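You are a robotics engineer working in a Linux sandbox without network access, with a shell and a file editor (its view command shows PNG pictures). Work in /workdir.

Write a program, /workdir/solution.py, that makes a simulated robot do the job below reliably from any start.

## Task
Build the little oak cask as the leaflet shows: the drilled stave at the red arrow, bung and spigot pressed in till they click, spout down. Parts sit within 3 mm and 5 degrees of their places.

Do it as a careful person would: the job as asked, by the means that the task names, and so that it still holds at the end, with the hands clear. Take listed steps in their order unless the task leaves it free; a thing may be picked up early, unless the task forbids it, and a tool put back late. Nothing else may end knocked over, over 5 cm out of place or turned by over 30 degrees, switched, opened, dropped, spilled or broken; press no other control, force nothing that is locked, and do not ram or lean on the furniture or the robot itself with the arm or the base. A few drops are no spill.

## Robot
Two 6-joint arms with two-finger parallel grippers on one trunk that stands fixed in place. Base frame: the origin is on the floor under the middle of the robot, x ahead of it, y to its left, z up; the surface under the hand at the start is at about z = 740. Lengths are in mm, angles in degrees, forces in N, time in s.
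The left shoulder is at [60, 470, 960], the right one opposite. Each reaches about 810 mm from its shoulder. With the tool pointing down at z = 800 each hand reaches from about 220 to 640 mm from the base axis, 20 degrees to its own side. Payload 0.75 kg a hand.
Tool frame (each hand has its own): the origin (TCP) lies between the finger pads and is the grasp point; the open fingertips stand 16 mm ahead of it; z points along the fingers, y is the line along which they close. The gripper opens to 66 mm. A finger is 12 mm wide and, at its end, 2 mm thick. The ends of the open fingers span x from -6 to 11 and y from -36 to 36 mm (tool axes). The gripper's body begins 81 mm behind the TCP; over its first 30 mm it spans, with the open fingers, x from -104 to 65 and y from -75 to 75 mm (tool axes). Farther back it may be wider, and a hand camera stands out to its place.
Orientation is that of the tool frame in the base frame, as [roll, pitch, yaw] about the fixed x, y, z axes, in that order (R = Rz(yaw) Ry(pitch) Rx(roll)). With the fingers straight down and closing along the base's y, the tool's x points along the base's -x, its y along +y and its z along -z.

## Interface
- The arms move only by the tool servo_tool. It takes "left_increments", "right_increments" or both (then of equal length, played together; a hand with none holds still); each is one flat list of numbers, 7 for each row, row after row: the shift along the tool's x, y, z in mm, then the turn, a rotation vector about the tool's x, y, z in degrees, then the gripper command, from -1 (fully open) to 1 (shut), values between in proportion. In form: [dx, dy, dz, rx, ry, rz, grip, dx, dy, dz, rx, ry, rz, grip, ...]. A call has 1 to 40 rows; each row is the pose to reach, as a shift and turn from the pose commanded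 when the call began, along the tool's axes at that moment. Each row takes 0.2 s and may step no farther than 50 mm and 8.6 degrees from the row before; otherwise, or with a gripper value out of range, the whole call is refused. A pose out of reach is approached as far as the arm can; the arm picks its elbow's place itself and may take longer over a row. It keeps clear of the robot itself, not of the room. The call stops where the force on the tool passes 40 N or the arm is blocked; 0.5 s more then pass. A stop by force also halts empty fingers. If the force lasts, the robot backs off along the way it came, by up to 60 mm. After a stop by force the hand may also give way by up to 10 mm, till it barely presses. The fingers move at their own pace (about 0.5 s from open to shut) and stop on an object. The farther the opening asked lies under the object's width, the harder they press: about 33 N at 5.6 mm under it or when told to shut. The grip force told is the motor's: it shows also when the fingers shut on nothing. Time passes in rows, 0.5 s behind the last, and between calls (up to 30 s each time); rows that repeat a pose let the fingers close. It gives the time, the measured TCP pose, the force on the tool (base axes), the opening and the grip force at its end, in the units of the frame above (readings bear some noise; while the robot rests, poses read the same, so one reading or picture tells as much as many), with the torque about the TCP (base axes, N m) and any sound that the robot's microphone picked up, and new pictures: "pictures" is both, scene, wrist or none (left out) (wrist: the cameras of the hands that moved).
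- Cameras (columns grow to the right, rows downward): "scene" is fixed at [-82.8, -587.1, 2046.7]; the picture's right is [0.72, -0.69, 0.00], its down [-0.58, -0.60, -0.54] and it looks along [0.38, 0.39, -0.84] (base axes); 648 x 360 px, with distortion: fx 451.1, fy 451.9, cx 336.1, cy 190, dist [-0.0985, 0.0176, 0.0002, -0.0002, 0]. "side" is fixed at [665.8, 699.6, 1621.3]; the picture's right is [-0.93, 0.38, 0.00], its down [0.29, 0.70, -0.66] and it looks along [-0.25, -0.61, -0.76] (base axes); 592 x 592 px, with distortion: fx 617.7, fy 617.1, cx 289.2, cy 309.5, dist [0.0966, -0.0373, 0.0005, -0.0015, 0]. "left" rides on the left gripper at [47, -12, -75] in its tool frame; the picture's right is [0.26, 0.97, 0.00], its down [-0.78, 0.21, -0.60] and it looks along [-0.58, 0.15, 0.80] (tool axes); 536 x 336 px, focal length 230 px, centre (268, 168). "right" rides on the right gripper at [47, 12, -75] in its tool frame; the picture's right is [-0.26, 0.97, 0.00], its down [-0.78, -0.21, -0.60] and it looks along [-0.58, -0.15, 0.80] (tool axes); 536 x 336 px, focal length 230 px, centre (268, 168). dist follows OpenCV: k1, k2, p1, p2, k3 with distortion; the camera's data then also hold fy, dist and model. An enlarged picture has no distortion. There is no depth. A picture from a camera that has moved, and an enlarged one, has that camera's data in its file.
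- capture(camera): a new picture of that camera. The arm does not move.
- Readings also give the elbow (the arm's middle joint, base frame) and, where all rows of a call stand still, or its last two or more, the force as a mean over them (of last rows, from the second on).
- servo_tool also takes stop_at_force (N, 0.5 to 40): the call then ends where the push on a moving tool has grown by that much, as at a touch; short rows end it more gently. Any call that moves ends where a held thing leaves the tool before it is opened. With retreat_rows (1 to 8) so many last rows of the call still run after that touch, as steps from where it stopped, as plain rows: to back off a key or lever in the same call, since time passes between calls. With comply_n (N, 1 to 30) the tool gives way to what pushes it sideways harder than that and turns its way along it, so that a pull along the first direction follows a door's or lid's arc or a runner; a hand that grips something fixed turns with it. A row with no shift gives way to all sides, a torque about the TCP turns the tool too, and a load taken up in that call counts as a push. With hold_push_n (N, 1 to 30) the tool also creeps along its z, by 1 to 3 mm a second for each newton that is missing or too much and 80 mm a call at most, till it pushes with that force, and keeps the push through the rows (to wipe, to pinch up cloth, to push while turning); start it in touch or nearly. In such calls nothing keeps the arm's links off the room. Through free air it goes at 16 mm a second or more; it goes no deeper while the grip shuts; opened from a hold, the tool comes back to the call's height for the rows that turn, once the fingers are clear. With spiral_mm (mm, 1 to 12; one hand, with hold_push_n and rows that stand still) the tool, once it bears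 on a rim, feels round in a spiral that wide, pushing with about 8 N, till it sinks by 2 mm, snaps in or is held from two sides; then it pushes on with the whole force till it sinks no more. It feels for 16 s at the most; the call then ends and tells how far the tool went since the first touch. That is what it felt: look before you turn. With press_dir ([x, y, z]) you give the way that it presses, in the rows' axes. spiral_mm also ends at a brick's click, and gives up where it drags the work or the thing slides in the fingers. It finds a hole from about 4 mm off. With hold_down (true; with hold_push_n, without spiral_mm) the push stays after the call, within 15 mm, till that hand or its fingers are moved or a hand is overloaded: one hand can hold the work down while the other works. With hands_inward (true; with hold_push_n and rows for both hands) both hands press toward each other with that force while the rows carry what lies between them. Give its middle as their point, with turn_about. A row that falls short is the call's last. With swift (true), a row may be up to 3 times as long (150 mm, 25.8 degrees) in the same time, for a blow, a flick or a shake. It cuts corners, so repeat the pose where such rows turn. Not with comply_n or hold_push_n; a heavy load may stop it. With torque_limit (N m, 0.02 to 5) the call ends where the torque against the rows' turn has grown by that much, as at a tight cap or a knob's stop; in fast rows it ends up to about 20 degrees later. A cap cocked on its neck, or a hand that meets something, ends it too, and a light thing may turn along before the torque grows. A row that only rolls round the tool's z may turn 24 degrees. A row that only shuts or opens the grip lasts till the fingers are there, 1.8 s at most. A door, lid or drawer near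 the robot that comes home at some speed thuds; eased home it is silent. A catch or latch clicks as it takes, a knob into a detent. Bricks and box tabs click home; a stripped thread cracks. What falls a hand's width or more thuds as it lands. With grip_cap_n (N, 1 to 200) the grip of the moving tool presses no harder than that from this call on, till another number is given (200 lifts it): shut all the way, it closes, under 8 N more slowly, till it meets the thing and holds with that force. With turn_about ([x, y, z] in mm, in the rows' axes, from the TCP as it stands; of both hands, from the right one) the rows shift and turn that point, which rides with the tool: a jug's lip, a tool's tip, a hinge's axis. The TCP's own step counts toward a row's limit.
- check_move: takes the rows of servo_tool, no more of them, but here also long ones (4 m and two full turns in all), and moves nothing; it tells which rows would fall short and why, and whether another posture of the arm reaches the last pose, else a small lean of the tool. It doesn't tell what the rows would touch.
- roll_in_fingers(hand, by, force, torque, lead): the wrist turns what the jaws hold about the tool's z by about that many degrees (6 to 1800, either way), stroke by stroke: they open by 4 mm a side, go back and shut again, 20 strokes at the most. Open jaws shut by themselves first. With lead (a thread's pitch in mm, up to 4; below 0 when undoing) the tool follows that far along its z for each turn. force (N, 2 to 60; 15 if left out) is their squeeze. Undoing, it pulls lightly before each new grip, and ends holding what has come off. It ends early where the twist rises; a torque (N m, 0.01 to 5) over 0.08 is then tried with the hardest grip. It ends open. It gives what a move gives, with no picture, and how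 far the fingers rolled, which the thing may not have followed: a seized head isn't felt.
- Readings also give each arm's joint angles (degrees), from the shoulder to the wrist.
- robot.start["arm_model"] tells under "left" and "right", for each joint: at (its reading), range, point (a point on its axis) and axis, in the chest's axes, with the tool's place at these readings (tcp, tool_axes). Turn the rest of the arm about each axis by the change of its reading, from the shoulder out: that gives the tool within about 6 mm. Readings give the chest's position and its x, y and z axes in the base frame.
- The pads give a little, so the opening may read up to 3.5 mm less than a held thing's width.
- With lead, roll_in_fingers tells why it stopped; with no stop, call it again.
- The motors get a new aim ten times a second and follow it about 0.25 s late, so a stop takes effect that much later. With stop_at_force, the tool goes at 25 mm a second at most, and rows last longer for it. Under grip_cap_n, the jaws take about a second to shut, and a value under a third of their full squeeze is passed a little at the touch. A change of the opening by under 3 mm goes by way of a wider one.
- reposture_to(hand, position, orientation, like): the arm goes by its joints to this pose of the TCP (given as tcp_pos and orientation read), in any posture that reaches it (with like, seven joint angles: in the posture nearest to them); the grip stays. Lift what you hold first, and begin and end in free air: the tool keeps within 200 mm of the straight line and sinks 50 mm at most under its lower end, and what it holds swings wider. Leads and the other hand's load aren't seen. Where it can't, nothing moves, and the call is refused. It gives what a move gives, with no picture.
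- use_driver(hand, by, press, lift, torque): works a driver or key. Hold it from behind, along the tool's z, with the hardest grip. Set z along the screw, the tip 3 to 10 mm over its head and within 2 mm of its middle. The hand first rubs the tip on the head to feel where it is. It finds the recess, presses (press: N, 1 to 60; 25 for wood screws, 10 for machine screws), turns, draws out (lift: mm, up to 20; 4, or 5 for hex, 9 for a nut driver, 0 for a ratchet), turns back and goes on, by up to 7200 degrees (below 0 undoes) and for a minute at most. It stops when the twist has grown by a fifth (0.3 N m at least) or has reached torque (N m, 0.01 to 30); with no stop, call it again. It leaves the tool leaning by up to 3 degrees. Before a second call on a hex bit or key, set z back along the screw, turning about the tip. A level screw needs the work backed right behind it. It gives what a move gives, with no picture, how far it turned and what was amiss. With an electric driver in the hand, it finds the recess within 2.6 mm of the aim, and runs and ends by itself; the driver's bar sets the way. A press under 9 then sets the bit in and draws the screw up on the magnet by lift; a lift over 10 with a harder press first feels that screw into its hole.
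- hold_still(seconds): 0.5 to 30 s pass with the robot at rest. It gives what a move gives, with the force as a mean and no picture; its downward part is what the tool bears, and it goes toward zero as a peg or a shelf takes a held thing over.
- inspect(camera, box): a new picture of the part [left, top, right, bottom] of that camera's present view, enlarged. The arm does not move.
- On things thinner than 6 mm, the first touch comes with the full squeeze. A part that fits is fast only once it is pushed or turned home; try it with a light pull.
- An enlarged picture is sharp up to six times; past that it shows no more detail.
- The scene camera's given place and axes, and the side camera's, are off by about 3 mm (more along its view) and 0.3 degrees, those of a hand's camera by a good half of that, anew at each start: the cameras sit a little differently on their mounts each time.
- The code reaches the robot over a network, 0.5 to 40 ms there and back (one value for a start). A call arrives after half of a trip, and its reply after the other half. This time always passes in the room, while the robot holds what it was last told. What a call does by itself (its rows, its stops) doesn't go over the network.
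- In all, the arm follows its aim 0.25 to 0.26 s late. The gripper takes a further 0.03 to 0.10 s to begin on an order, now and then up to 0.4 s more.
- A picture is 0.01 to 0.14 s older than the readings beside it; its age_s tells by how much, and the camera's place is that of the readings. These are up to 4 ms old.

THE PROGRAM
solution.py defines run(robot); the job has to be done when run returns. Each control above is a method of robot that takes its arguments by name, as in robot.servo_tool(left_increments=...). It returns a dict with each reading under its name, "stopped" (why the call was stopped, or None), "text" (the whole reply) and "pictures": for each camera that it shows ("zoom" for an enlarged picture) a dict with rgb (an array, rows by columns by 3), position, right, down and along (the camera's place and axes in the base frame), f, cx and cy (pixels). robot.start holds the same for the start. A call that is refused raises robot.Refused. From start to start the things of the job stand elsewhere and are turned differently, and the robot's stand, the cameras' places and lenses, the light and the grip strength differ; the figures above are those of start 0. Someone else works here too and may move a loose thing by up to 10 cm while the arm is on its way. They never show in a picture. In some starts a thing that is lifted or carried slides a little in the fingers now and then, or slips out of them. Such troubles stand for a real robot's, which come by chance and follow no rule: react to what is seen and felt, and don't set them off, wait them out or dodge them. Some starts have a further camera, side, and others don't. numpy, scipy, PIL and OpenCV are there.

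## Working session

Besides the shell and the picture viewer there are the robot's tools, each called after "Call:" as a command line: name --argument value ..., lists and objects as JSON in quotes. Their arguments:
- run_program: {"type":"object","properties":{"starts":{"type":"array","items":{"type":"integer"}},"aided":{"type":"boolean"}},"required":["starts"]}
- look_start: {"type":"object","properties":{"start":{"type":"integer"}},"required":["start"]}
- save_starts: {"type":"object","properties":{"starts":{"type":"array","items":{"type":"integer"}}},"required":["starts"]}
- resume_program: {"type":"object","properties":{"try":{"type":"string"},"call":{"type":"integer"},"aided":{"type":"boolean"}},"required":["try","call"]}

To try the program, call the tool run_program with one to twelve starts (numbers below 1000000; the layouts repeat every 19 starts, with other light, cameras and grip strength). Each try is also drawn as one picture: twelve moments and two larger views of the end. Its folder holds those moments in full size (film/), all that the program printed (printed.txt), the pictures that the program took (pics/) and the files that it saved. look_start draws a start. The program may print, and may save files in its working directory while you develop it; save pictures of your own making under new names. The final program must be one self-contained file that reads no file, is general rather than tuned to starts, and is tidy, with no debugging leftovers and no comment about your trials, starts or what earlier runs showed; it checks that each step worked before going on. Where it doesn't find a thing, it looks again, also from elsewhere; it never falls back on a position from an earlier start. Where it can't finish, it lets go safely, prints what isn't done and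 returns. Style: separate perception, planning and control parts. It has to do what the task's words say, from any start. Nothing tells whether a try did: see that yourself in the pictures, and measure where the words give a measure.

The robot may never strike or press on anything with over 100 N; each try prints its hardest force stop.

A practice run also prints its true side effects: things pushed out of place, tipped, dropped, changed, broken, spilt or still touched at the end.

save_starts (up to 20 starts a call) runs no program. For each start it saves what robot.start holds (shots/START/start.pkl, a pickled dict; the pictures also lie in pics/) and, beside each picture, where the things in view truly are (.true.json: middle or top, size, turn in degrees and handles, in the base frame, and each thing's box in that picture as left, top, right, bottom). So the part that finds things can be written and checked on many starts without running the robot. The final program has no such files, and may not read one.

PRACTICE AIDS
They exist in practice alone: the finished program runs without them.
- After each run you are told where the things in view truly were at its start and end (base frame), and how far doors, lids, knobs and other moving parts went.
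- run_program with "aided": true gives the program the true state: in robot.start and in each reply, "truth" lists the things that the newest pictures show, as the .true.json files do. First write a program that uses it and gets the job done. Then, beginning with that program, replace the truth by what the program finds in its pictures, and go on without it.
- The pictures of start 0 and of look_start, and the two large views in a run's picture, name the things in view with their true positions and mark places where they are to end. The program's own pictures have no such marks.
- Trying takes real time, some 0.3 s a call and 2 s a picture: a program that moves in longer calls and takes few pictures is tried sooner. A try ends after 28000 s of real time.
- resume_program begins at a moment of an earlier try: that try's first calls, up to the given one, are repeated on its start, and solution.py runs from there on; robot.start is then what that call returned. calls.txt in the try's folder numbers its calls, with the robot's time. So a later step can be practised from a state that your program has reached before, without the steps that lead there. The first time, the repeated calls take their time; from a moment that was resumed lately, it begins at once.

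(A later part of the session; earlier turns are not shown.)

```bash
cd /workdir; cat src/h_control.py src/j_skills.py
```

```text
# ======================================================================================
# Control: moving the soft arms, working the grippers and taking pictures.
# ======================================================================================

FRICTION_LAG = np.array([0.26, 0.75, 0.42, 0.2, 0.17, 0.27])
JOINT_STIFFNESS = np.array([0.85, 2.6, 2.2, 1.1, 0.64, 0.15])  # N m per degree
LEAST_STEP = np.array([0.5, 0.7, 0.7, 0.55, 0.55, 0.6])
SHUT = 0.0


class Lag:
    """A Kalman filter, for each joint, of how far its aim has to lead it: for its load and for its friction."""

    def __init__(self):
        self.state = np.c_[np.zeros(6), FRICTION_LAG]
        self.spread = np.array([np.diag([0.3, 0.25 * size]) ** 2 for size in FRICTION_LAG])

    def lead(self, ways):
        return self.state[:, 0] + ways * self.state[:, 1]

    def learn(self, lead, steps):
        """Take in the lead that is left after these steps; only joints that ran at the end tell anything."""
        travel = min(np.abs(steps.sum(0)[:5]).max(), 40)
        self.spread[:, 0, 0] += 0.05 ** 2 + (travel * np.array([0.001, 0.012, 0.008, 0.012, 0.008, 0.003])) ** 2
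        slopes = np.c_[np.ones(6), np.sign(steps[-1])]
        along = (self.spread @ slopes[..., None])[..., 0]
        gain = along / (dot(slopes, along) + 0.17 ** 2)[:, None] * (np.abs(steps[-1]) > 0.4)[:, None]
        self.state += gain * np.clip(lead - dot(slopes, self.state), -1, 1)[:, None]
        self.spread -= gain[:, :, None] * along[:, None, :]


class Setback(Exception):
    """A step didn't work; the work can go on from a new look at things."""


class Lost(Setback):
    def __init__(self, thing, what="isn't where it was"):
        super().__init__(f"the {thing.name} {what}")
        self.thing = thing


class Driver:
    """Plays joint paths as servo rows, leading each joint by the lag that friction gives it."""

    def __init__(self, robot, world):
        self.robot, self.world, self.reply = robot, world, robot.start
        self.aim = dict(world.joints)
        self.lag = {hand: Lag() for hand in HANDS}
        self.opening = {hand: FULL_OPENING for hand in HANDS}
        self.aim_is_known = {hand: False for hand in HANDS}
        self.clicks = 0

    def _listen(self, reply):
        sounds = reply["text"].partition("heard:")[2].partition("\n")[0]
        self.clicks += "snap" in sounds or "click" in sounds
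        return reply

    def _take(self, reply):
        self.reply = self._listen(reply)
        self.world.read(reply)

    def _lose_aim(self, hand):
        self.aim[hand], self.aim_is_known[hand] = self.world.joints[hand], False

    def _check_hold(self):
        for thing in self.world.things:
            if thing.holder and self.opening[thing.holder] == SHUT and (
                    f"({thing.holder} hand): the held thing left" in (self.reply["stopped"] or "")
                    or (self.world.opening[thing.holder] < 3 and thing.name not in HOOPS)):
                self.world.put(thing, thing.pose, doubt(5, 5))
                raise Lost(thing, "has slipped out")

    def regain_aim(self, hand):
        """In free air, set the commanded pose to the present one, so that it is known again."""
        if not self.aim_is_known[hand]:
            joints = self.world.joints[hand]
            try:
                self._take(self.robot.reposture_to(hand=hand, position=list(self.reply[hand + "_tcp_pos"]),
                                                   orientation=list(self.reply[hand + "_orientation"])))
                self.aim[hand], self.aim_is_known[hand] = joints, True
            except self.robot.Refused:
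                pass

    def _play(self, hand, aims, most_lag=np.inf):
        """Send commanded postures as rows. Returns whether all of them ran, with no joint left far behind."""
        for part in np.array_split(aims, (len(aims) + 39) // 40):
            rows = inv(forward(hand, self.aim[hand])[0]) @ forward(hand, part)[0]
            grip = np.full(len(rows), 1 - 2 * self.opening[hand] / FULL_OPENING)
            increments = np.c_[rows[:, :3, 3], rotvec(rows), grip].ravel().tolist()
            self._take(self.robot.servo_tool(**{hand + "_increments": increments}))
            self.aim[hand] = part[-1]
            stopped = (self.reply["stopped"] or "commanded pose is now" in self.reply["text"]
                       or np.abs(part[-1] - self.world.joints[hand]).max() > most_lag)
            if stopped:
                self._lose_aim(hand)
            self._check_hold()
            if stopped:
                return False
        return True

    def _in_rows(self, hand, path, leads, pace):
        """The aims, row by row, for a path: before each leg the aim takes its lead, then it goes pace mm a row."""
        joints = self.world.joints[hand]
        stops = np.c_[np.repeat([joints, *path], 2, 0)[:-1], np.repeat([self.aim[hand] - joints, *leads], 2, 0)[1:]]
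        fine = np.vstack([stops[:1], *[np.linspace(a, b, 30)[1:] for a, b in zip(stops, stops[1:])]])
        tools = forward(hand, fine[:, :6])[0]
        mm, degrees = gap(tools[:-1], tools[1:])
        effort = np.max([mm / pace, degrees / min(7.2, pace / 3),
                         (np.abs(np.diff(fine, axis=0)) / np.repeat([11, 0.9], 6)).max(1)], 0)
        done = np.r_[0, np.cumsum(effort + 1e-9)]
        marks = np.linspace(0, done[-1], int(done[-1]) + 2)[1:]
        if pace > 6:
            marks = np.r_[marks[:-1], done[-1] - marks[0] * np.array([0.45, 0.15, 0])]
        rows = np.column_stack([np.interp(marks, done, column) for column in fine.T])
        return rows[:, :6] + rows[:, 6:]

    def follow(self, hand, path, pace=38.0, opening=None, in_touch=False):
        """Lead the readings through these postures. Returns whether the move ran to its end."""
        if opening is not None:
            self.opening[hand] = opening
        path, lag = np.atleast_2d(path), self.lag[hand]
        steps = np.diff(np.vstack([self.world.joints[hand], path]), axis=0)
        ways = np.clip(steps / np.minimum(0.15, 0.1 * np.abs(steps).max(1, keepdims=True) + 1e-6), -1, 1)
        finished = self._play(hand, self._in_rows(hand, path, lag.lead(ways), pace), np.inf if in_touch else 6)
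        if finished and not in_touch:
            lag.learn(self.aim[hand] - self.world.joints[hand], steps)
        return finished

    def grip(self, hand, opening):
        self.opening[hand] = min(opening, FULL_OPENING)
        self._play(hand, np.array([self.aim[hand]] * 3))
        return self.world.opening[hand]

    def force(self, hand):
        return norm(np.array(self.reply[hand + "_force"]))

    def _shift_aim(self, hand, aim, step):
        return self._play(hand, np.linspace(self.aim[hand], aim, int(np.abs(aim - self.aim[hand]).max() / step) + 3)[1:])

    def ease(self, hand):
        """Take the strain off an arm that has pressed on something."""
        self._shift_aim(hand, self.world.joints[hand] + self.lag[hand].lead(0), 1.2)

    def slopes(self, hand, point):
        """How a point that rides with the tool moves with each joint, in m per radian."""
        tools = self.world.reach(hand, self.world.joints[hand] + 0.01 * np.eye(6))[0]
        return np.degrees(apply(tools @ inv(self.world.tool(hand)), point) - point) / 10

    def give(self, hand, point, force):
        """How many degrees each joint gives under a force at a point that rides with the tool."""
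        return self.slopes(hand, point) @ force / JOINT_STIFFNESS

    def lean(self, hand, tool, point, force):
        """Aim beyond a pose by just as much as makes a point of the hand push with this force when it is there."""
        aim = self.world.posture(hand, tool) + self.give(hand, point, force)
        ways = np.clip((aim - self.world.joints[hand]) / 0.15, -1, 1)
        return self._shift_aim(hand, aim + self.lag[hand].lead(ways), 0.55)

    def outlook(self, camera):
        """A stand-in view that tells where things would appear in the camera's picture."""
        return self.world.view(camera, self.robot.start["pictures"][camera])

    def picture(self, camera, around=None):
        """A new view; with points to look around, an enlarged one of their surroundings."""
        if around is None:
            return self.world.view(camera, self._listen(self.robot.capture(camera=camera))["pictures"][camera])
        whole = self.outlook(camera)
        pixels = whole.project(around)
        low, high = pixels.min(0), pixels.max(0)
        half = whole.size / 2 * np.clip(((high - low + 8) / whole.size).max(), 1 / 6, 1)
        middle = np.clip((low + high) / 2, half, whole.size - half)
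        frame_box = np.r_[middle - half, middle + half].astype(int).tolist()
        return self.world.view(camera, self._listen(self.robot.inspect(camera=camera, box=frame_box))["pictures"]["zoom"])


class Mover(Driver):
    """Moves that keep clear of what the world knows."""

    def __init__(self, robot, planner):
        super().__init__(robot, planner.world)
        self.planner = planner

    def go(self, hand, joints, opening=None):
        """Travel to a posture; the other arm makes way if it has to and is free."""
        widest = None if opening is None else max(opening, self.world.opening[hand])
        route = self.planner.route(hand, joints, widest)
        if route is None and not self.world.held_by(OTHER[hand]):
            way_out = self.planner.route(OTHER[hand], REST[OTHER[hand]])
            if way_out is not None:
                self.travel(OTHER[hand], way_out)
                route = self.planner.route(hand, joints, widest)
        if route is None:
            raise Setback(f"no way for the {hand} arm")
        self.travel(hand, route, opening)

    def travel(self, hand, route, opening=None):
        if not self.follow(hand, route, opening=opening):
            raise Setback(f"the {hand} arm was stopped on its way")
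        if not self.aim_is_known[hand]:
            self.regain_aim(hand)
            self.follow(hand, route[-1])

    def go_to(self, hand, tool, opening=None):
        joints = self.world.posture(hand, tool)
        if room_to_move(joints) < -3:
            raise Setback(f"a pose is out of the {hand} arm's reach")
        self.go(hand, joints, opening)

    def park(self, hand):
        if np.abs(self.world.joints[hand] - REST[hand]).max() > 2:
            self.go(hand, REST[hand])

    def make_room(self, hand, *tools):
        """Park the other arm if it would be near this one at any of these poses."""
        joints = self.world.posture(hand, np.array(tools))
        if self.planner.arm_clearance(hand, joints, self.planner.other_arm(hand), FULL_OPENING).min() < FAR:
            self.park(OTHER[hand])

    def slide(self, hand, *tools, pace=12.0, **options):
        """Lead the tool straight through these poses."""
        path = self.planner.line(hand, tools)
        if path is None:
            raise Setback(f"the {hand} arm can't follow a line")
        if not self.follow(hand, path, pace, **options):
            raise Setback(f"the {hand} hand was stopped")

    def back_off(self, hand, way):
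        """Draw the hand away along a vector, as far as the arm can follow it."""
        for share in (1, 0.6, 0.3):
            path = self.planner.line(hand, [pose(share * way) @ self.world.tool(hand)])
            if path is not None:
                return self.follow(hand, path, 10, in_touch=True)
        return False

    def land(self, hand, start, tool):
        """Come to a pose from about a start, with every joint running: one that is to move just a little sticks."""
        world = self.world
        first, goal = world.posture(hand, np.array([start, tool]))
        ways = np.where(np.abs(goal - first) > 0.15, np.sign(goal - first), list(itertools.product((1, -1), repeat=6)))
        firsts = goal - ways * np.maximum(np.abs(goal - first), LEAST_STEP)
        points = np.vstack([FINGERTIPS, *[apply(inv(world.tool(hand)) @ thing.pose, thing.shape.corners)
                                          for thing in world.held_by(hand)]])
        stray = norm(apply(world.reach(hand, firsts)[0], points) - apply(start, points)).max(1)
        if not self.follow(hand, [firsts[stray.argmin()], goal], 4.5):
            raise Setback(f"the {hand} hand was stopped")


# ======================================================================================
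# Control: taking a part up, passing it on, seating it, pressing on it and laying it down.
# ======================================================================================

IN_A_NEW_GRIP = doubt([2.5, 1.2, 2.5], 4.5)
AFTER_A_CARRY = doubt([1.2, 0.4, 1.2], [1, 2, 1])
AFTER_A_TOUCH = doubt([0.3, 0.15, 0.3], [0.3, 0.6, 0.3])
SEATING_FORCES, CLICKING_FORCES = (5, 9, 13), (7, 11, 15, 20, 25, 31)
MOST_FORCE = 28
MOST_PECKS = 24


class Hands:
    def __init__(self, eyes):
        self.eyes, self.mover, self.world = eyes, eyes.mover, eyes.world

    def grip_on(self, thing):
        """The grip by which a part is held now."""
        hand = thing.holder
        return Grip(inv(thing.pose) @ self.world.tool(hand), self.world.opening[hand] + 1.5, hand=hand)

    def _close_on(self, thing, grip):
        """Come to a grip from a stand-off, looking on the way, and shut the fingers; deeper if they fell short."""
        hand, world, mover = grip.hand, self.world, self.mover

        def tool_at(distance):
            tool = thing.pose @ grip.pose
            return pose(distance * (-tool[:3, 2] if grip.way_out is None else grip.way_out)) @ tool

        if not thing.holder:
            mover.make_room(hand, tool_at(STAND_OFF), tool_at(0))
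        mover.go_to(hand, tool_at(STAND_OFF), FULL_OPENING)
        planned = tool_at(0)
        world.loosen(thing, doubt(1.5, 1.5))
        if thing not in self.eyes.look(hand, [thing], sure=AS_EXPECTED)[1]:
            raise Lost(thing) if thing.holder else Setback(f"the {thing.name} isn't to be seen")
        if not thing.holder and np.any(np.array(gap(planned, tool_at(0))) > (5, 6)):
            raise Setback(f"the {thing.name} has shifted")
        mover.slide(hand, tool_at(22), opening=grip.opening)
        self.eyes.look(hand, [thing])
        if gap(tool_at(22), world.tool(hand))[0] > 2.5:
            mover.land(hand, tool_at(40), tool_at(22))
        mover.slide(hand, tool_at(0), pace=8, in_touch=True)
        width = mover.grip(hand, SHUT)
        if grip.family < 0 and 26 < width < grip.width - 2.1:
            mover.grip(hand, grip.opening)
            mover.slide(hand, tool_at(0) @ pose(2.5 * Z), pace=3, in_touch=True)
            width = mover.grip(hand, SHUT)
        if not min(grip.width - 5, 5) < width < max(grip.width + 5, 42 * (grip.family < 0)):
            self._let_go_of(grip, tool_at(STAND_OFF))
            raise Lost(thing, "wasn't gripped as planned")

    def _let_go_of(self, grip, stand_off):
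        self.mover.ease(grip.hand)
        self.mover.grip(grip.hand, max(grip.opening, self.world.opening[grip.hand] + 6))
        self.mover.back_off(grip.hand, (stand_off - self.world.tool(grip.hand))[:3, 3])

    def take(self, thing, grip):
        hand, world = grip.hand, self.world
        self._close_on(thing, grip)
        start = world.tool(hand)
        askew = np.abs(grip.pose[:3, 1]).max() < 0.999 and grip.family < 0
        world.put(thing, thing.pose, IN_A_NEW_GRIP + askew * doubt(2, 8), hand)
        self.mover.back_off(hand, 30 * Z)
        if (world.tool(hand) - start)[2, 3] < 20 and self.mover.force(hand) < 14:
            self.mover.back_off(hand, 32 * Z)
        if (world.tool(hand) - start)[2, 3] < 16:
            self.mover.slide(hand, start, pace=6, in_touch=True)
            world.put(thing, thing.pose, doubt(3, 3))
            self._let_go_of(grip, pose(STAND_OFF * grip.way_out) @ start)
            raise Lost(thing, "doesn't come up")
        if not self.eyes.find_in_hand(thing):
            raise Lost(thing)

    def pass_on(self, thing, taker, meeting):
        """Give a part from the hand that holds it to the other."""
        giver, world, mover = thing.holder, self.world, self.mover
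        tool = meeting @ inv(thing.pose) @ world.tool(giver)
        mover.make_room(giver, tool)
        mover.go_to(giver, tool)
        world.loosen(thing, AFTER_A_CARRY)
        if thing not in self.eyes.look(giver, [thing], sure=AS_EXPECTED)[1] and not self.eyes.find_in_hand(thing):
            raise Lost(thing)
        self._close_on(thing, replace(taker, opening=min(taker.width + 18, FULL_OPENING)))
        world.put(thing, thing.pose, IN_A_NEW_GRIP, taker.hand)
        mover.grip(giver, world.opening[giver] + 16)
        mover.back_off(giver, -STAND_OFF * world.tool(giver)[:3, 2])
        if thing in self.eyes.look(giver, [thing], sure=CLEARLY)[1]:
            self.eyes.look(taker.hand, [thing])
        elif not self.eyes.find_in_hand(thing):
            raise Lost(thing)

    def lay_down(self, thing, tool):
        """Lower a held part till the tool has this pose, and let it go."""
        hand, world, mover = thing.holder, self.world, self.mover
        mover.make_room(hand, tool)
        mover.go_to(hand, pose(50 * Z) @ tool)
        mover.slide(hand, tool, pace=6, in_touch=True)
        mover.grip(hand, world.opening[hand] + 14)
        world.put(thing, thing.pose, doubt(4, 6))
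        mover.back_off(hand, STAND_OFF * unit(Z / 2 - tool[:3, 2]))

    def push(self, thing, touch, way, forces):
        """Press on a part with shut fingertips, harder and harder, and move them on. Returns whether it clicked."""
        hand, world, mover = touch.hand, self.world, self.mover

        def tool_at(distance, back=0.0):
            return pose(-distance * way) @ thing.pose @ touch.pose @ pose(-back * Z)

        mover.make_room(hand, tool_at(14, STAND_OFF), tool_at(0))
        mover.go_to(hand, tool_at(14, STAND_OFF), FULL_OPENING)
        self.eyes.look(hand, [thing])
        mover.grip(hand, SHUT)
        mover.slide(hand, tool_at(14))
        self.eyes.look(hand)
        mover.land(hand, tool_at(14), tool_at(3))
        point, shift, clicks = apply(thing.pose, touch.point), thing.pose[:3, :3] @ touch.shift, mover.clicks
        mover.lean(hand, tool_at(0), point, forces[0] * way)
        sideways = 3 * unit(shift - way * (shift @ way)) * (angle(shift, way) > 45)
        for force in forces:
            if mover.clicks > clicks or mover.force(hand) > MOST_FORCE or not mover.lean(
                    hand, pose(shift) @ tool_at(0), point, force * way + sideways):
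                break
        mover.ease(hand)
        mover.back_off(hand, -14 * way)
        mover.back_off(hand, -STAND_OFF * world.tool(hand)[:3, 2])
        world.put(thing, pose(0.7 * shift) @ thing.pose, doubt(1 + norm(shift) / 5, 1 + norm(shift) / 4))
        return mover.clicks > clicks


class Insertion:
    """Brings a held part into its seat: by sight up to the mouth, and from there by touch."""

    def __init__(self, eyes, thing, seat, placing):
        self.eyes, self.mover, self.world, self.random = eyes, eyes.mover, eyes.world, eyes.planner.random
        self.thing, self.seat, self.placing, self.hand = thing, seat, placing, thing.holder
        self.hosts = [seat.host] if seat.on else []
        self.studies, self.clicks_before = iter(()), self.mover.clicks

    def run(self):
        """Returns whether the part went in and has been let go."""
        self.line_up()
        if not self.enter() or (self.seat.needs_click and not self.press_home()):
            self.mover.slide(self.hand, self.tool_at(self.seat.engage + 20, 1))
            return False
        if not self.seat.needs_click and not self.seat.has_play:
            self.ease_home()
        self.seat.has_clicked = self.has_clicked
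        self.let_go()
        return True

    @property
    def has_clicked(self):
        return self.seat.needs_click and self.mover.clicks > self.clicks_before

    def tool_at(self, height, aside=0.0):
        return self.seat.at(height, aside) @ self.placing.spin @ inv(self.thing.pose) @ self.world.tool(self.hand)

    @property
    def tip(self):
        return apply(self.thing.pose, self.seat.tip)

    @property
    def spots(self):
        return np.vstack([spots_on(self.thing, self.tip), spots_on(self.thing, most=6)])

    def watch(self):
        """Measure the part; if no camera finds it, allow that it has slid, and then look from elsewhere."""
        if self.eyes.watch(self.thing, self.seat, self.spots, self.hosts):
            return True
        self.world.loosen(self.thing, AFTER_A_CARRY)
        return self.eyes.watch(self.thing, self.seat, self.spots, self.hosts) or bool(first_finds(self.studies, 1))

    def height(self):
        """How far the part is short of its seat; a wide part, at its hindmost side."""
        short, _, slant = self.seat.miss(self.thing.pose)
        return short + self.seat.has_play * 50 * np.sin(np.radians(slant))

    def height_after_touch(self):
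        self.world.jog(self.hand)
        self.world.loosen(self.thing, AFTER_A_TOUCH)
        self.watch()
        return self.height()

    def line_up(self):
        """Hold the part before its seat, and measure it there with the other hand's camera."""
        thing, seat, hand, world = self.thing, self.seat, self.hand, self.world
        start, end = self.tool_at(seat.engage + 20, 1), self.tool_at(self.placing.short)
        later = (self.tool_at(seat.engage + 13), end, pose(STAND_OFF * self.placing.way_out) @ end)
        self.mover.make_room(hand, start, *later)
        self.mover.go_to(hand, start)
        world.loosen(thing, AFTER_A_CARRY)
        avoid = [body.grown(ARM_MARGIN / 2) for tool in later
                 for body in arm_bodies(hand, *world.reach(hand, world.posture(hand, tool)), self.placing.opening)]
        at_mouth = apply(seat.at(seat.engage + 4) @ self.placing.spin @ inv(thing.pose), spots_on(thing, self.tip, 25, 8))
        self.studies = self.eyes.studies(thing, OTHER[hand], np.vstack([self.spots, at_mouth]), self.hosts, avoid)
        views = first_finds(self.studies, 2)
        if not views and not self.watch():
            raise Lost(thing)
        if self.eyes.check_ends(thing, views):
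            raise Setback(f"the {thing.name} is the other way round")
        if np.any(np.array(gap(start, self.tool_at(seat.engage + 20, 1))) > (9, 6)):
            raise Setback(f"the {thing.name} has slid in the fingers")

    def stray(self, attempt):
        """Where to aim beside the hole: against the way that a blocked tip skids, and more at random each time."""
        inward = self.seat.inward
        skid = self.mover.give(self.hand, self.tip, -inward) @ self.mover.slopes(self.hand, self.tip)
        skid = (skid - inward * (skid @ inward)) / abs(skid @ inward)
        dither = np.cross(inward, self.random.normal(size=3)) * min(0.12 * attempt, 1.1)
        return 0 * X if self.seat.has_play and attempt < 6 else dither - skid / max(norm(skid), 0.7)

    def hover(self, stray):
        """Come to rest just before the mouth, near enough to its line."""
        engage = self.seat.engage
        for _ in range(4):
            self.mover.land(self.hand, self.tool_at(engage + 13, 0.15), pose(stray) @ self.tool_at(engage + 3.5))
            if not self.watch():
                raise Lost(self.thing)
            if self.seat.miss(pose(-stray) @ self.thing.pose)[1] < 2:
                return

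    def enter(self):
        """Peck at the hole till the part is in; one that has play must be centred as well. Returns whether it is."""
        seat, hand, mover = self.seat, self.hand, self.mover
        bottom = self.placing.short or -1.5
        depth = bottom if seat.has_play else max(seat.engage - 6, bottom)
        inside, blocked = seat.engage - min(3, (seat.engage - depth) / 3), 0
        for attempt in range(MOST_PECKS):
            stray = self.stray(attempt)
            self.hover(stray)
            mover.slide(hand, pose(stray) @ self.tool_at(depth), pace=3, in_touch=True)
            reached = seat.miss(self.thing.pose)[0]
            if reached < seat.engage - 1:
                if not seat.has_play:
                    mover.lean(hand, self.tool_at(depth), self.tip, 3 * seat.inward)
                is_in = self.has_clicked or self.height_after_touch() < inside
                if is_in and (not seat.has_play or seat.miss(self.thing.pose)[1] < 1.3 + attempt / 5):
                    return True
            mover.slide(hand, self.tool_at(seat.engage + 6), pace=6, in_touch=True)
            self.world.loosen(self.thing, AFTER_A_TOUCH)
            blocked += reached > seat.engage + 2
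            if blocked > 4:
                break
            if attempt % 4 == 3:
                next(self.studies, None)
        return False

    def is_in_line(self):
        """Whether the tip is where the hole would keep it."""
        short, aside, _ = self.seat.miss(self.thing.pose)
        return -4 < short < self.seat.engage - 2 and aside < 4

    def lean(self, force):
        """Push the part toward the place where it is let go. Returns whether more force may be tried."""
        has_run = self.mover.lean(self.hand, self.tool_at(self.placing.short), self.tip, force * self.seat.inward)
        if self.has_clicked:
            return False
        self.height_after_touch()
        return has_run and self.is_in_line() and self.mover.force(self.hand) < MOST_FORCE

    def ease_home(self):
        """Lean on a loose part only while it sinks: what is left, it drops when it is let go."""
        for force in (0, *SEATING_FORCES[:2])[not self.placing.short:]:
            before = self.height()
            if before < self.placing.short + 1.5 or not self.lean(force) or (force and self.height() > before - 0.7):
                break

    def press_home(self):
        """Lean harder and harder till the part clicks. Returns whether it would stay if it were let go."""
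        for force in CLICKING_FORCES:
            if self.has_clicked or not self.lean(force):
                break
        if self.has_clicked or (self.is_in_line() and self.height() < self.seat.engage / 2):
            return True
        self.mover.ease(self.hand)
        self.mover.back_off(self.hand, -(self.seat.engage + 6 - self.height()) * self.seat.inward)
        return False

    def let_go(self):
        hand, world, mover = self.hand, self.world, self.mover
        if not self.seat.has_play:
            mover.ease(hand)
        mover.grip(hand, self.placing.opening)
        world.put(self.thing, self.seat.at(0) @ self.placing.spin, doubt(2, 2))
        self.seat.thing = self.thing
        mover.back_off(hand, STAND_OFF * self.placing.way_out)
```

```bash
cd /workdir; cat src/k_job.py src/e_world.py
```

```text
# ======================================================================================
# The job, in the leaflet's order.
# ======================================================================================

STAVE_ORDER = (TAP_SLOT, 0, 36, -36, 72, -72, 108, -108, 144, -144)
MOST_MOVES, MOST_SETBACKS = 40, 12


def cask_seats(kit):
    """The seats of the parts that stand in the base, and of those that go on after them."""
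    top = pose(BASE_TOP * Z)
    standing = [Seat("stick", kit, top @ pose(-15 * Z), -Z, 0 * Z, 15)]
    standing += [Seat("tap stave" if slot == TAP_SLOT else "stave", kit, top @ turn(slot * Z) @ pose(SLOT_RADIUS * X),
                      -Z, -TENON_LENGTH * Z, TENON_LENGTH, (0, 4, 7), (0, 5, 10), 14 * X * (k > 1))
                 for k, slot in enumerate(STAVE_ORDER)]
    later = []
    for name, (_, _, ledge) in zip(HOOPS, STAVE_STEPS):
        drop = STAVE_HEIGHT - ledge - 0.7
        later.append(Seat(name, kit, top @ pose((ledge + 0.7) * Z), -Z, 0 * Z, drop, tuple(drop - np.array([14, 11, 8, 6, 4.5])),
                          tuple(np.linspace(0, drop, round(drop / 7) + 1)), has_play=True))
    lid = Seat("lid", kit, top @ pose(STAVE_HEIGHT * Z), -Z, -8 * Z, 8, has_play=True)
    bung = Seat("bung", kit, pose(23 * Z), -Z, -15 * Z, 15, perches=(0, 5, 10), on=lid, needs_click=True)
    spigot = Seat("spigot", kit, standing[1].goal @ pose(TAP_HOLE) @ turn(180 * Z), X, 13 * X, 13,
                  perches=(0, 4, 8), needs_click=True)
    return standing, [*later, lid, bung, spigot]


class Job:
    def __init__(self, robot):
        self.robot, self.world = robot, World(robot.start)
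        self.planner = Planner(self.world)
        self.grips = GripPlanner(self.planner)
        self.touches = TouchPlanner(self.grips)
        self.mover = Mover(robot, self.planner)
        self.eyes = Eyes(self.mover)
        self.scout, self.hands = Scout(self.eyes), Hands(self.eyes)
        self.stages = cask_seats(self.world.kit)
        self.seats = [seat for stage in self.stages for seat in stage]
        self.tally, self.shunned = Counter(), []

    def last_grips(self, thing, seat):
        """The grips that can seat a part; after setbacks their costs are stirred, so that others get their turn."""
        stir = 0.4 * min(self.tally["setbacks"], 5)
        return [replace(grip, cost=grip.cost + stir * self.planner.random.random())
                for grip in self.grips.ways_to_seat(thing, seat)]

    def choose(self, loose, lasts, most):
        """The part to take next: the highest free one, unless it is awkward to grip. None if none can be."""
        rated = {}
        for pinned, thing in sorted(((self.grips.is_pinned(thing), thing) for thing in loose),
                                    key=lambda entry: (entry[0], -entry[1].centre[2])):
            ways = self.grips.ways_to_take(thing, lasts, self.shunned, most)
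            if ways:
                rated[thing] = min(grip.cost for grip in ways) + 3 * pinned
                if rated[thing] < 1.3:
                    break
        return min(rated, key=rated.get, default=None)

    def loose_parts(self, name):
        """The loose parts of a name; those that aren't known are looked for first."""
        def known():
            return [thing for thing in self.world.named(name) if not thing.seated]

        if name == "tap stave" and not known():
            self.scout.find_tap_stave()
        if not known():
            self.scout.seek(name)
        elif name == "stave" and self.scout.lacking(name) and len(known()) % 3 == 0:
            self.scout.take_stock(USUAL_ZONES[name], [name], 6)
        if not known():
            raise Setback(f"no {name} is to be seen")
        return known()

    def fetch(self, seat):
        """Take up a part for a seat; one that is stuck in the seat comes first, and one that is home stays."""
        loose = self.loose_parts(seat.name)
        loose = [thing for thing in loose if norm(thing.centre - apply(seat.at(0), thing.shape.centre)) < 30] or loose
        if seat.is_home(loose[0].pose):
            seat.thing = loose[0]
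            return
        lasts = self.last_grips(loose[0], seat)
        if not lasts:
            raise Setback(f"no hand can reach the place of the {seat.name}")
        for most in (2400, 20000):
            thing = self.choose(loose, lasts, most)
            if thing:
                break
        else:
            return self.dislodge(loose[self.tally["drags"] % len(loose)])
        self.check_on(thing)
        plan = self.grips.chain(thing, self.grips.ways_to_take(thing, lasts, self.shunned, most), lasts)
        if not plan:
            return self.dislodge(thing)
        self.shunned.append(thing.pose @ plan[1].pose)
        self.tally["passes"] = 0
        self.hands.take(thing, plan[1])

    def check_on(self, thing):
        """Make sure that a loose part still lies where and as it did."""
        self.world.loosen(thing, doubt(1.5, 1.5))
        views = first_finds(self.eyes.studies(thing, hand_near(thing.centre), spots_on(thing)), 1)
        if not views:
            raise Lost(thing)
        self.eyes.check_ends(thing, views)

    def dislodge(self, thing):
        """Drag a part that can't be gripped where it lies."""
        self.tally["drags"] += 1
        self.check_on(thing)
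        touch = self.touches.drag(thing)
        if not touch:
            raise Setback(f"the {thing.name} can be neither gripped nor dragged")
        self.hands.push(thing, touch, -Z, (5,))
        self.check_on(thing)

    def deliver(self, thing, seat):
        """Seat a held part, or else pass it to a better grip, or else lay it down."""
        grip, passes = self.hands.grip_on(thing), self.tally["passes"]
        placing = self.grips.placings(grip.hand, thing, [grip], seat, SLACKS[1 + (passes > 1)])[0]
        if placing and self.tally["insertions"] < 3:
            self.tally["insertions"] += 1
            if Insertion(self.eyes, thing, seat, placing).run():
                return
            self.tally["setbacks"] += 1
        self.tally["insertions"] = 0
        plan = self.grips.chain(thing, [grip], self.last_grips(thing, seat)) if passes < 5 else None
        if plan:
            self.tally["passes"] += 1
            return self.hands.pass_on(thing, *plan[2:])
        self.lay_down(thing)

    def lay_down(self, thing):
        tool = self.touches.resting_place(thing)
        if tool is None:
            raise Setback(f"no place to lay the {thing.name} down")
        self.hands.lay_down(thing, tool)

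    def settle(self, seat):
        """Check a part that has been let go. If it isn't home, press on it; if that doesn't help, take it anew."""
        thing, presses = seat.thing, self.tally["presses"]
        if seat.has_clicked:
            self.world.put(thing, seat.at(0), doubt(1, 1))
            return self.world.count_as_seated(thing)
        self.eyes.examine(seat)
        lacks_click = seat.needs_click and presses < 3
        if seat.is_home(thing.pose, min(0.3 * presses, 0.9)) and not lacks_click:
            if "stave" in thing.name:
                self.world.put(thing, seat.at(0), doubt(0.2, 0.2))
            return self.world.count_as_seated(thing)
        short = seat.miss(thing.pose)[0]
        if thing.name not in HOOPS and (presses % 4 == 3 or (short < 1 and not lacks_click)):
            seat.thing = None
        self.tally["presses"] += 1
        if seat.thing:
            points = pressing_points(thing, seat)
            shifts = np.tile(np.clip(short, 0, 8) * seat.inward, (len(points), 1))
            touch = self.touches.touch(thing, points, seat.inward, shifts)
            if not touch:
                raise Setback(f"no hand can press on the {thing.name}")
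            forces = CLICKING_FORCES if seat.needs_click else SEATING_FORCES[:presses + 1]
            seat.has_clicked = self.hands.push(thing, touch, seat.inward, forces) and seat.needs_click

    def advance(self, seat):
        """Bring a seat's part one move nearer to it. Returns whether the seat is filled."""
        held = [thing for thing in self.world.things if thing.holder]
        self.planner.unseen_height = 50 if any(map(self.scout.lacking, KINDS)) else 12
        if held:
            self.deliver(held[0], seat)
        elif seat.thing in self.world.things:
            self.settle(seat)
        else:
            self.fetch(seat)
        return seat.is_filled

    def recover(self, thing):
        """Find a part again that was lost sight of."""
        if thing.holder:
            self.world.loosen(thing, AFTER_A_CARRY)
            self.tally["doubts"] += 1
            if self.tally["doubts"] % 3 and self.eyes.find_in_hand(thing):
                return
            self.lay_down(thing)
        for seat in self.seats:
            if seat.thing is thing:
                seat.thing = None
        self.scout.seek_around(thing)

    def persist(self, move, *arguments):
        """Repeat a move, through setbacks, till it reports success. Returns whether it did."""
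        self.tally, self.shunned, lost = Counter(), [], None
        for _ in range(MOST_MOVES):
            try:
                if lost:
                    thing, lost = lost, None
                    self.recover(thing)
                if move(*arguments):
                    return True
            except (Setback, self.robot.Refused) as setback:
                print(f"Setback: {setback}.")
                lost = getattr(setback, "thing", None)
                self.tally["setbacks"] += 1
                if self.tally["setbacks"] > MOST_SETBACKS:
                    break
        return False

    def review(self, stage):
        """Look over the parts of a stage that can come loose, but for the stick, which the staves hide."""
        for seat in self.eyes.review([seat for seat in stage if seat.name != "stick" and not seat.has_clicked]):
            self.world.count_as_seated(seat.thing, False)
        return True

    def prepare(self):
        return self.persist(self.scout.get_bearings) and self.persist(self.scout.survey)

    def assemble(self):
        """Fill the seats in their order; after each stage, look it over and mend what has come loose."""
        def fill(stage):
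            return all(seat.is_filled or self.persist(self.advance, seat) for seat in stage)

        return all(fill(stage) and self.persist(self.review, stage) and fill(stage) for stage in self.stages)

    def withdraw(self):
        """Lay down what is held, and bring both arms clear."""
        for thing in [thing for thing in self.world.things if thing.holder]:
            self.lay_down(thing)
        for hand in HANDS:
            self.mover.park(hand)
        return True


def run(robot):
    job = Job(robot)
    if job.prepare():
        job.assemble()
    job.persist(job.withdraw)
    undone = [seat.name for seat in job.seats if not seat.is_filled]
    print("Not in place: " + ", ".join(undone) + "." if undone else "The cask is built.")


# ======================================================================================
# Perception: one Kalman filter over the arms' errors, the cameras' mounts and all things.
# ======================================================================================

FIXED_CAMERAS = ("scene", "side")


def doubt(mm, degrees):
    """The covariance of a twist, from one size or three for its shift and for its turn."""
    return np.diag(np.r_[np.broadcast_to(mm, 3), np.broadcast_to(degrees, 3)] ** 2.0)


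def hinged(spread, lever):
    """The doubt in a pose, told about a point that lies so far from the one that it was told about."""
    carry = np.eye(6)
    carry[:3, 3:] = np.radians(np.cross(np.eye(3), lever)).T
    return carry @ spread @ carry.T


IN_FRONT, IN_FRONT_DOUBT = pose([520, 0, 740 - TABLE_LEVEL]), doubt([50, 70, 4], [0.1, 0.1, 2])


def camera_pose(picture):
    return frame(picture["position"], picture["along"], picture["down"])


def hand_bodies(hand, tool, opening):
    return [Body(hand, PALM, tool),
            *[Body(hand, FINGERS[side], tool @ pose(side * opening / 2 * Y)) for side in (1, -1)]]


def arm_bodies(hand, tool, elbow, opening):
    """The palm, the two fingers, the forearm and the upper arm."""
    wrist = apply(tool, -HAND_LENGTH * Z)
    sideways = np.cross(Z, wrist - SHOULDER[hand])
    return hand_bodies(hand, tool, opening) + [Body(hand, LIMB, frame(elbow, wrist - elbow, sideways)),
                                               Body(hand, LIMB, frame(SHOULDER[hand], elbow - SHOULDER[hand], sideways))]


class Thing(Body):
    """A body whose pose is estimated: against the kit, or in the hand that holds it."""

    def __init__(self, name, shape, slot):
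        super().__init__(name, shape, np.eye(4))
        self.slot, self.anchor, self.holder, self.seated, self.drilled = slot, np.eye(4), None, False, 0.0


class World:
    def __init__(self, start):
        self.state, self.spread = np.zeros(0), np.zeros((0, 0))
        self.things, self.joints, self.opening = [], {}, {}
        self.arm_slots = {hand: self._new_slot(np.diag(ARM_ERROR_SIZE ** 2)) for hand in HANDS}
        self.mounts = dict(CAMERA_MOUNT)
        self.camera_slots = {hand: self._new_slot(doubt(1.7, 0.2)) for hand in HANDS}
        for name in FIXED_CAMERAS:
            if name in start["pictures"]:
                self.mounts[name] = camera_pose(start["pictures"][name])
                self.camera_slots[name] = self._new_slot(doubt([3, 3, 6], 0.3))
        self.free_slots = []
        self.kit = Thing("kit", KIT, self._new_slot(IN_FRONT_DOUBT))
        self.kit.anchor = IN_FRONT
        self.things.append(self.kit)
        self.read(start)

    def _new_slot(self, spread):
        self.state = np.r_[self.state, np.zeros(len(spread))]
        self.spread = block_diag(self.spread, spread)
        return np.arange(len(self.state) - len(spread), len(self.state))

    def read(self, reply):
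        """Take in new readings."""
        for hand in HANDS:
            axes = Rotation.from_euler("xyz", reply[hand + "_orientation"], degrees=True).as_matrix()
            joints = backward(hand, pose(reply[hand + "_tcp_pos"], axes))
            if hand in self.joints:
                self.jog(hand, np.exp(-np.abs(joints - self.joints[hand]) / 1.5))
            self.joints[hand], self.opening[hand] = joints, reply[hand + "_gripper_width"]
        self._refresh()

    def jog(self, hand, kept=np.full(6, 0.5)):
        """After a move or a touch, only a share is kept of what was known of the joints' play."""
        play = self.arm_slots[hand][PLAY]
        self.state[play] *= kept
        self.spread[play] *= kept[:, None]
        self.spread[:, play] *= kept
        self.spread[play, play] += ARM_ERROR_SIZE[PLAY] ** 2 * (1 - kept ** 2)
        self._refresh()

    def reach(self, hand, joints):
        """Where the tool and the elbow truly are at these readings."""
        return forward(hand, joints, self.state[self.arm_slots[hand]])

    def posture(self, hand, tool):
        """The readings at which the tool truly has this pose."""
        errors = self.state[self.arm_slots[hand]]
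        aim = pose(-errors[SHIFT]) @ tool
        for _ in range(2):
            joints = backward(hand, aim) - errors[OFFSET] - errors[PLAY]
            aim = aim @ inv(forward(hand, joints, errors)[0]) @ tool
        return backward(hand, aim) - errors[OFFSET] - errors[PLAY]

    def tool(self, hand, state=None):
        state = self.state if state is None else state
        return forward(hand, self.joints[hand], state[..., self.arm_slots[hand]])[0]

    def mount(self, name, state=None):
        twist = (self.state if state is None else state)[..., self.camera_slots[name]]
        return self.mounts[name] @ pose(twist[..., :3], rot(twist[..., 3:]))

    def camera(self, name, state=None):
        return self.tool(name, state) @ self.mount(name, state) if name in HANDS else self.mount(name, state)

    def _pose_of(self, thing, state):
        twist = state[..., thing.slot]
        if thing.holder:
            return self.tool(thing.holder, state) @ nudged(pose(PAD), twist) @ pose(-PAD) @ thing.anchor
        placed = thing.shape.nudged(thing.anchor, twist)
        return placed if thing is self.kit else self._pose_of(self.kit, state) @ placed

    def _refresh(self):
        for thing in self.things:
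            thing.pose = self._pose_of(thing, self.state)

    def on_kit(self, at):
        """A pose as it reads in the kit's frame."""
        return inv(self.kit.pose) @ at

    def add(self, name, shape, at, spread):
        thing = Thing(name, shape, self.free_slots.pop() if self.free_slots else self._new_slot(spread))
        self.things.append(thing)
        self.put(thing, at, spread)
        return thing

    def forget(self, thing):
        self.things.remove(thing)
        self.free_slots.append(thing.slot)

    def put(self, thing, at, spread, holder=None):
        """Start afresh on a thing. The doubt of a held one is about the pads, in the tool's axes."""
        thing.holder, thing.anchor = holder, inv(self.tool(holder) if holder else self.kit.pose) @ at
        self.state[thing.slot] = self.spread[thing.slot] = self.spread[:, thing.slot] = 0
        self.loosen(thing, spread)
        self._refresh()

    def count_as_seated(self, thing, seated=True):
        """The edges of the seated staves serve as the kit's own."""
        thing.seated = seated
        self.kit.shape = KIT.joined([Body(stave.name, stave.shape, self.on_kit(stave.pose))
                                     for stave in self.things if stave.seated and "stave" in stave.name])

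    def loosen(self, thing, spread):
        self.spread[np.ix_(thing.slot, thing.slot)] += spread

    def named(self, name):
        return [thing for thing in self.things if thing.name == name]

    def held_by(self, hand):
        return [thing for thing in self.things if thing.holder == hand]

    def arm(self, hand):
        return arm_bodies(hand, *self.reach(hand, self.joints[hand]), self.opening[hand])

    def in_the_way(self, name):
        """The parts of the robot that can hide things from this camera."""
        return [body for hand in HANDS for body in self.arm(hand)
                if hand != name or body.shape in FINGERS.values()]

    def view(self, name, picture):
        return View(picture, self.camera(name), self.in_the_way(name))

    def measure(self, name, view, thing, sure=(4.0, 0.3, 1.5), **search):
        """Find a thing in the view just taken by this camera, and learn from it if it is clear."""
        others = [other for other in self.things if other is not thing]
        noise, ray = doubt(0.15, 0.08), thing.centre - view.eye
        noise[:3, :3] += np.outer(ray, ray) * (0 if thing is self.kit else 0.003) ** 2
        return self._measure(name, view, thing, lambda state: self._pose_of(thing, state),
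                             others, sure, noise, search)

    def measure_fingers(self, hand, view):
        """Learn where the camera sits on the hand from the open fingers in its view."""
        view = copy.copy(view)
        view.occluders = []
        return self._measure(hand, view, Body(hand, OPEN_FINGERS, self.tool(hand)),
                             lambda state: self.tool(hand, state), [], (8.0, 0.35, 2.0), doubt(0.5, 0.5), {})

    def _measure(self, name, view, body, pose_of, others, sure, noise, search):
        camera, start = self.camera(name), pose_of(self.state)

        def seeming_twist(state):
            return body.shape.twist(start, camera @ inv(self.camera(name, state)) @ pose_of(state))

        slopes = seeming_twist(self.state + 0.01 * np.eye(len(self.state))).T / 0.01
        expected = slopes @ self.spread @ slopes.T + noise
        view.pose = camera
        fit = locate([view], body, expected, others, **search)
        if np.any(np.array([fit.score, fit.share + min(fit.score, 16) / 400, fit.lead]) < sure):
            return None
        gain = self.spread @ slopes.T @ np.linalg.inv(expected)
        seen, change = body.shape.twist(start, fit.pose), np.zeros(len(self.state))
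        for _ in range(3):
            change = gain @ (seen - seeming_twist(self.state + change) + slopes @ change)
        self.state += change
        self.spread -= gain @ (expected - fit.spread) @ gain.T
        self.spread = (self.spread + self.spread.T) / 2
        self._refresh()
        view.pose, view.occluders = self.camera(name), self.in_the_way(name)
        return fit

    def doubt_between(self, thing, point, other):
        """How far a point that rides on a thing may be off against the other, in its least known direction."""
        def place(state):
            return apply(inv(self._pose_of(other, state)) @ self._pose_of(thing, state), point)

        slopes = (place(self.state + 0.01 * np.eye(len(self.state))) - place(self.state)).T / 0.01
        return np.sqrt(np.linalg.eigvalsh(slopes @ self.spread @ slopes.T)[-1])
```

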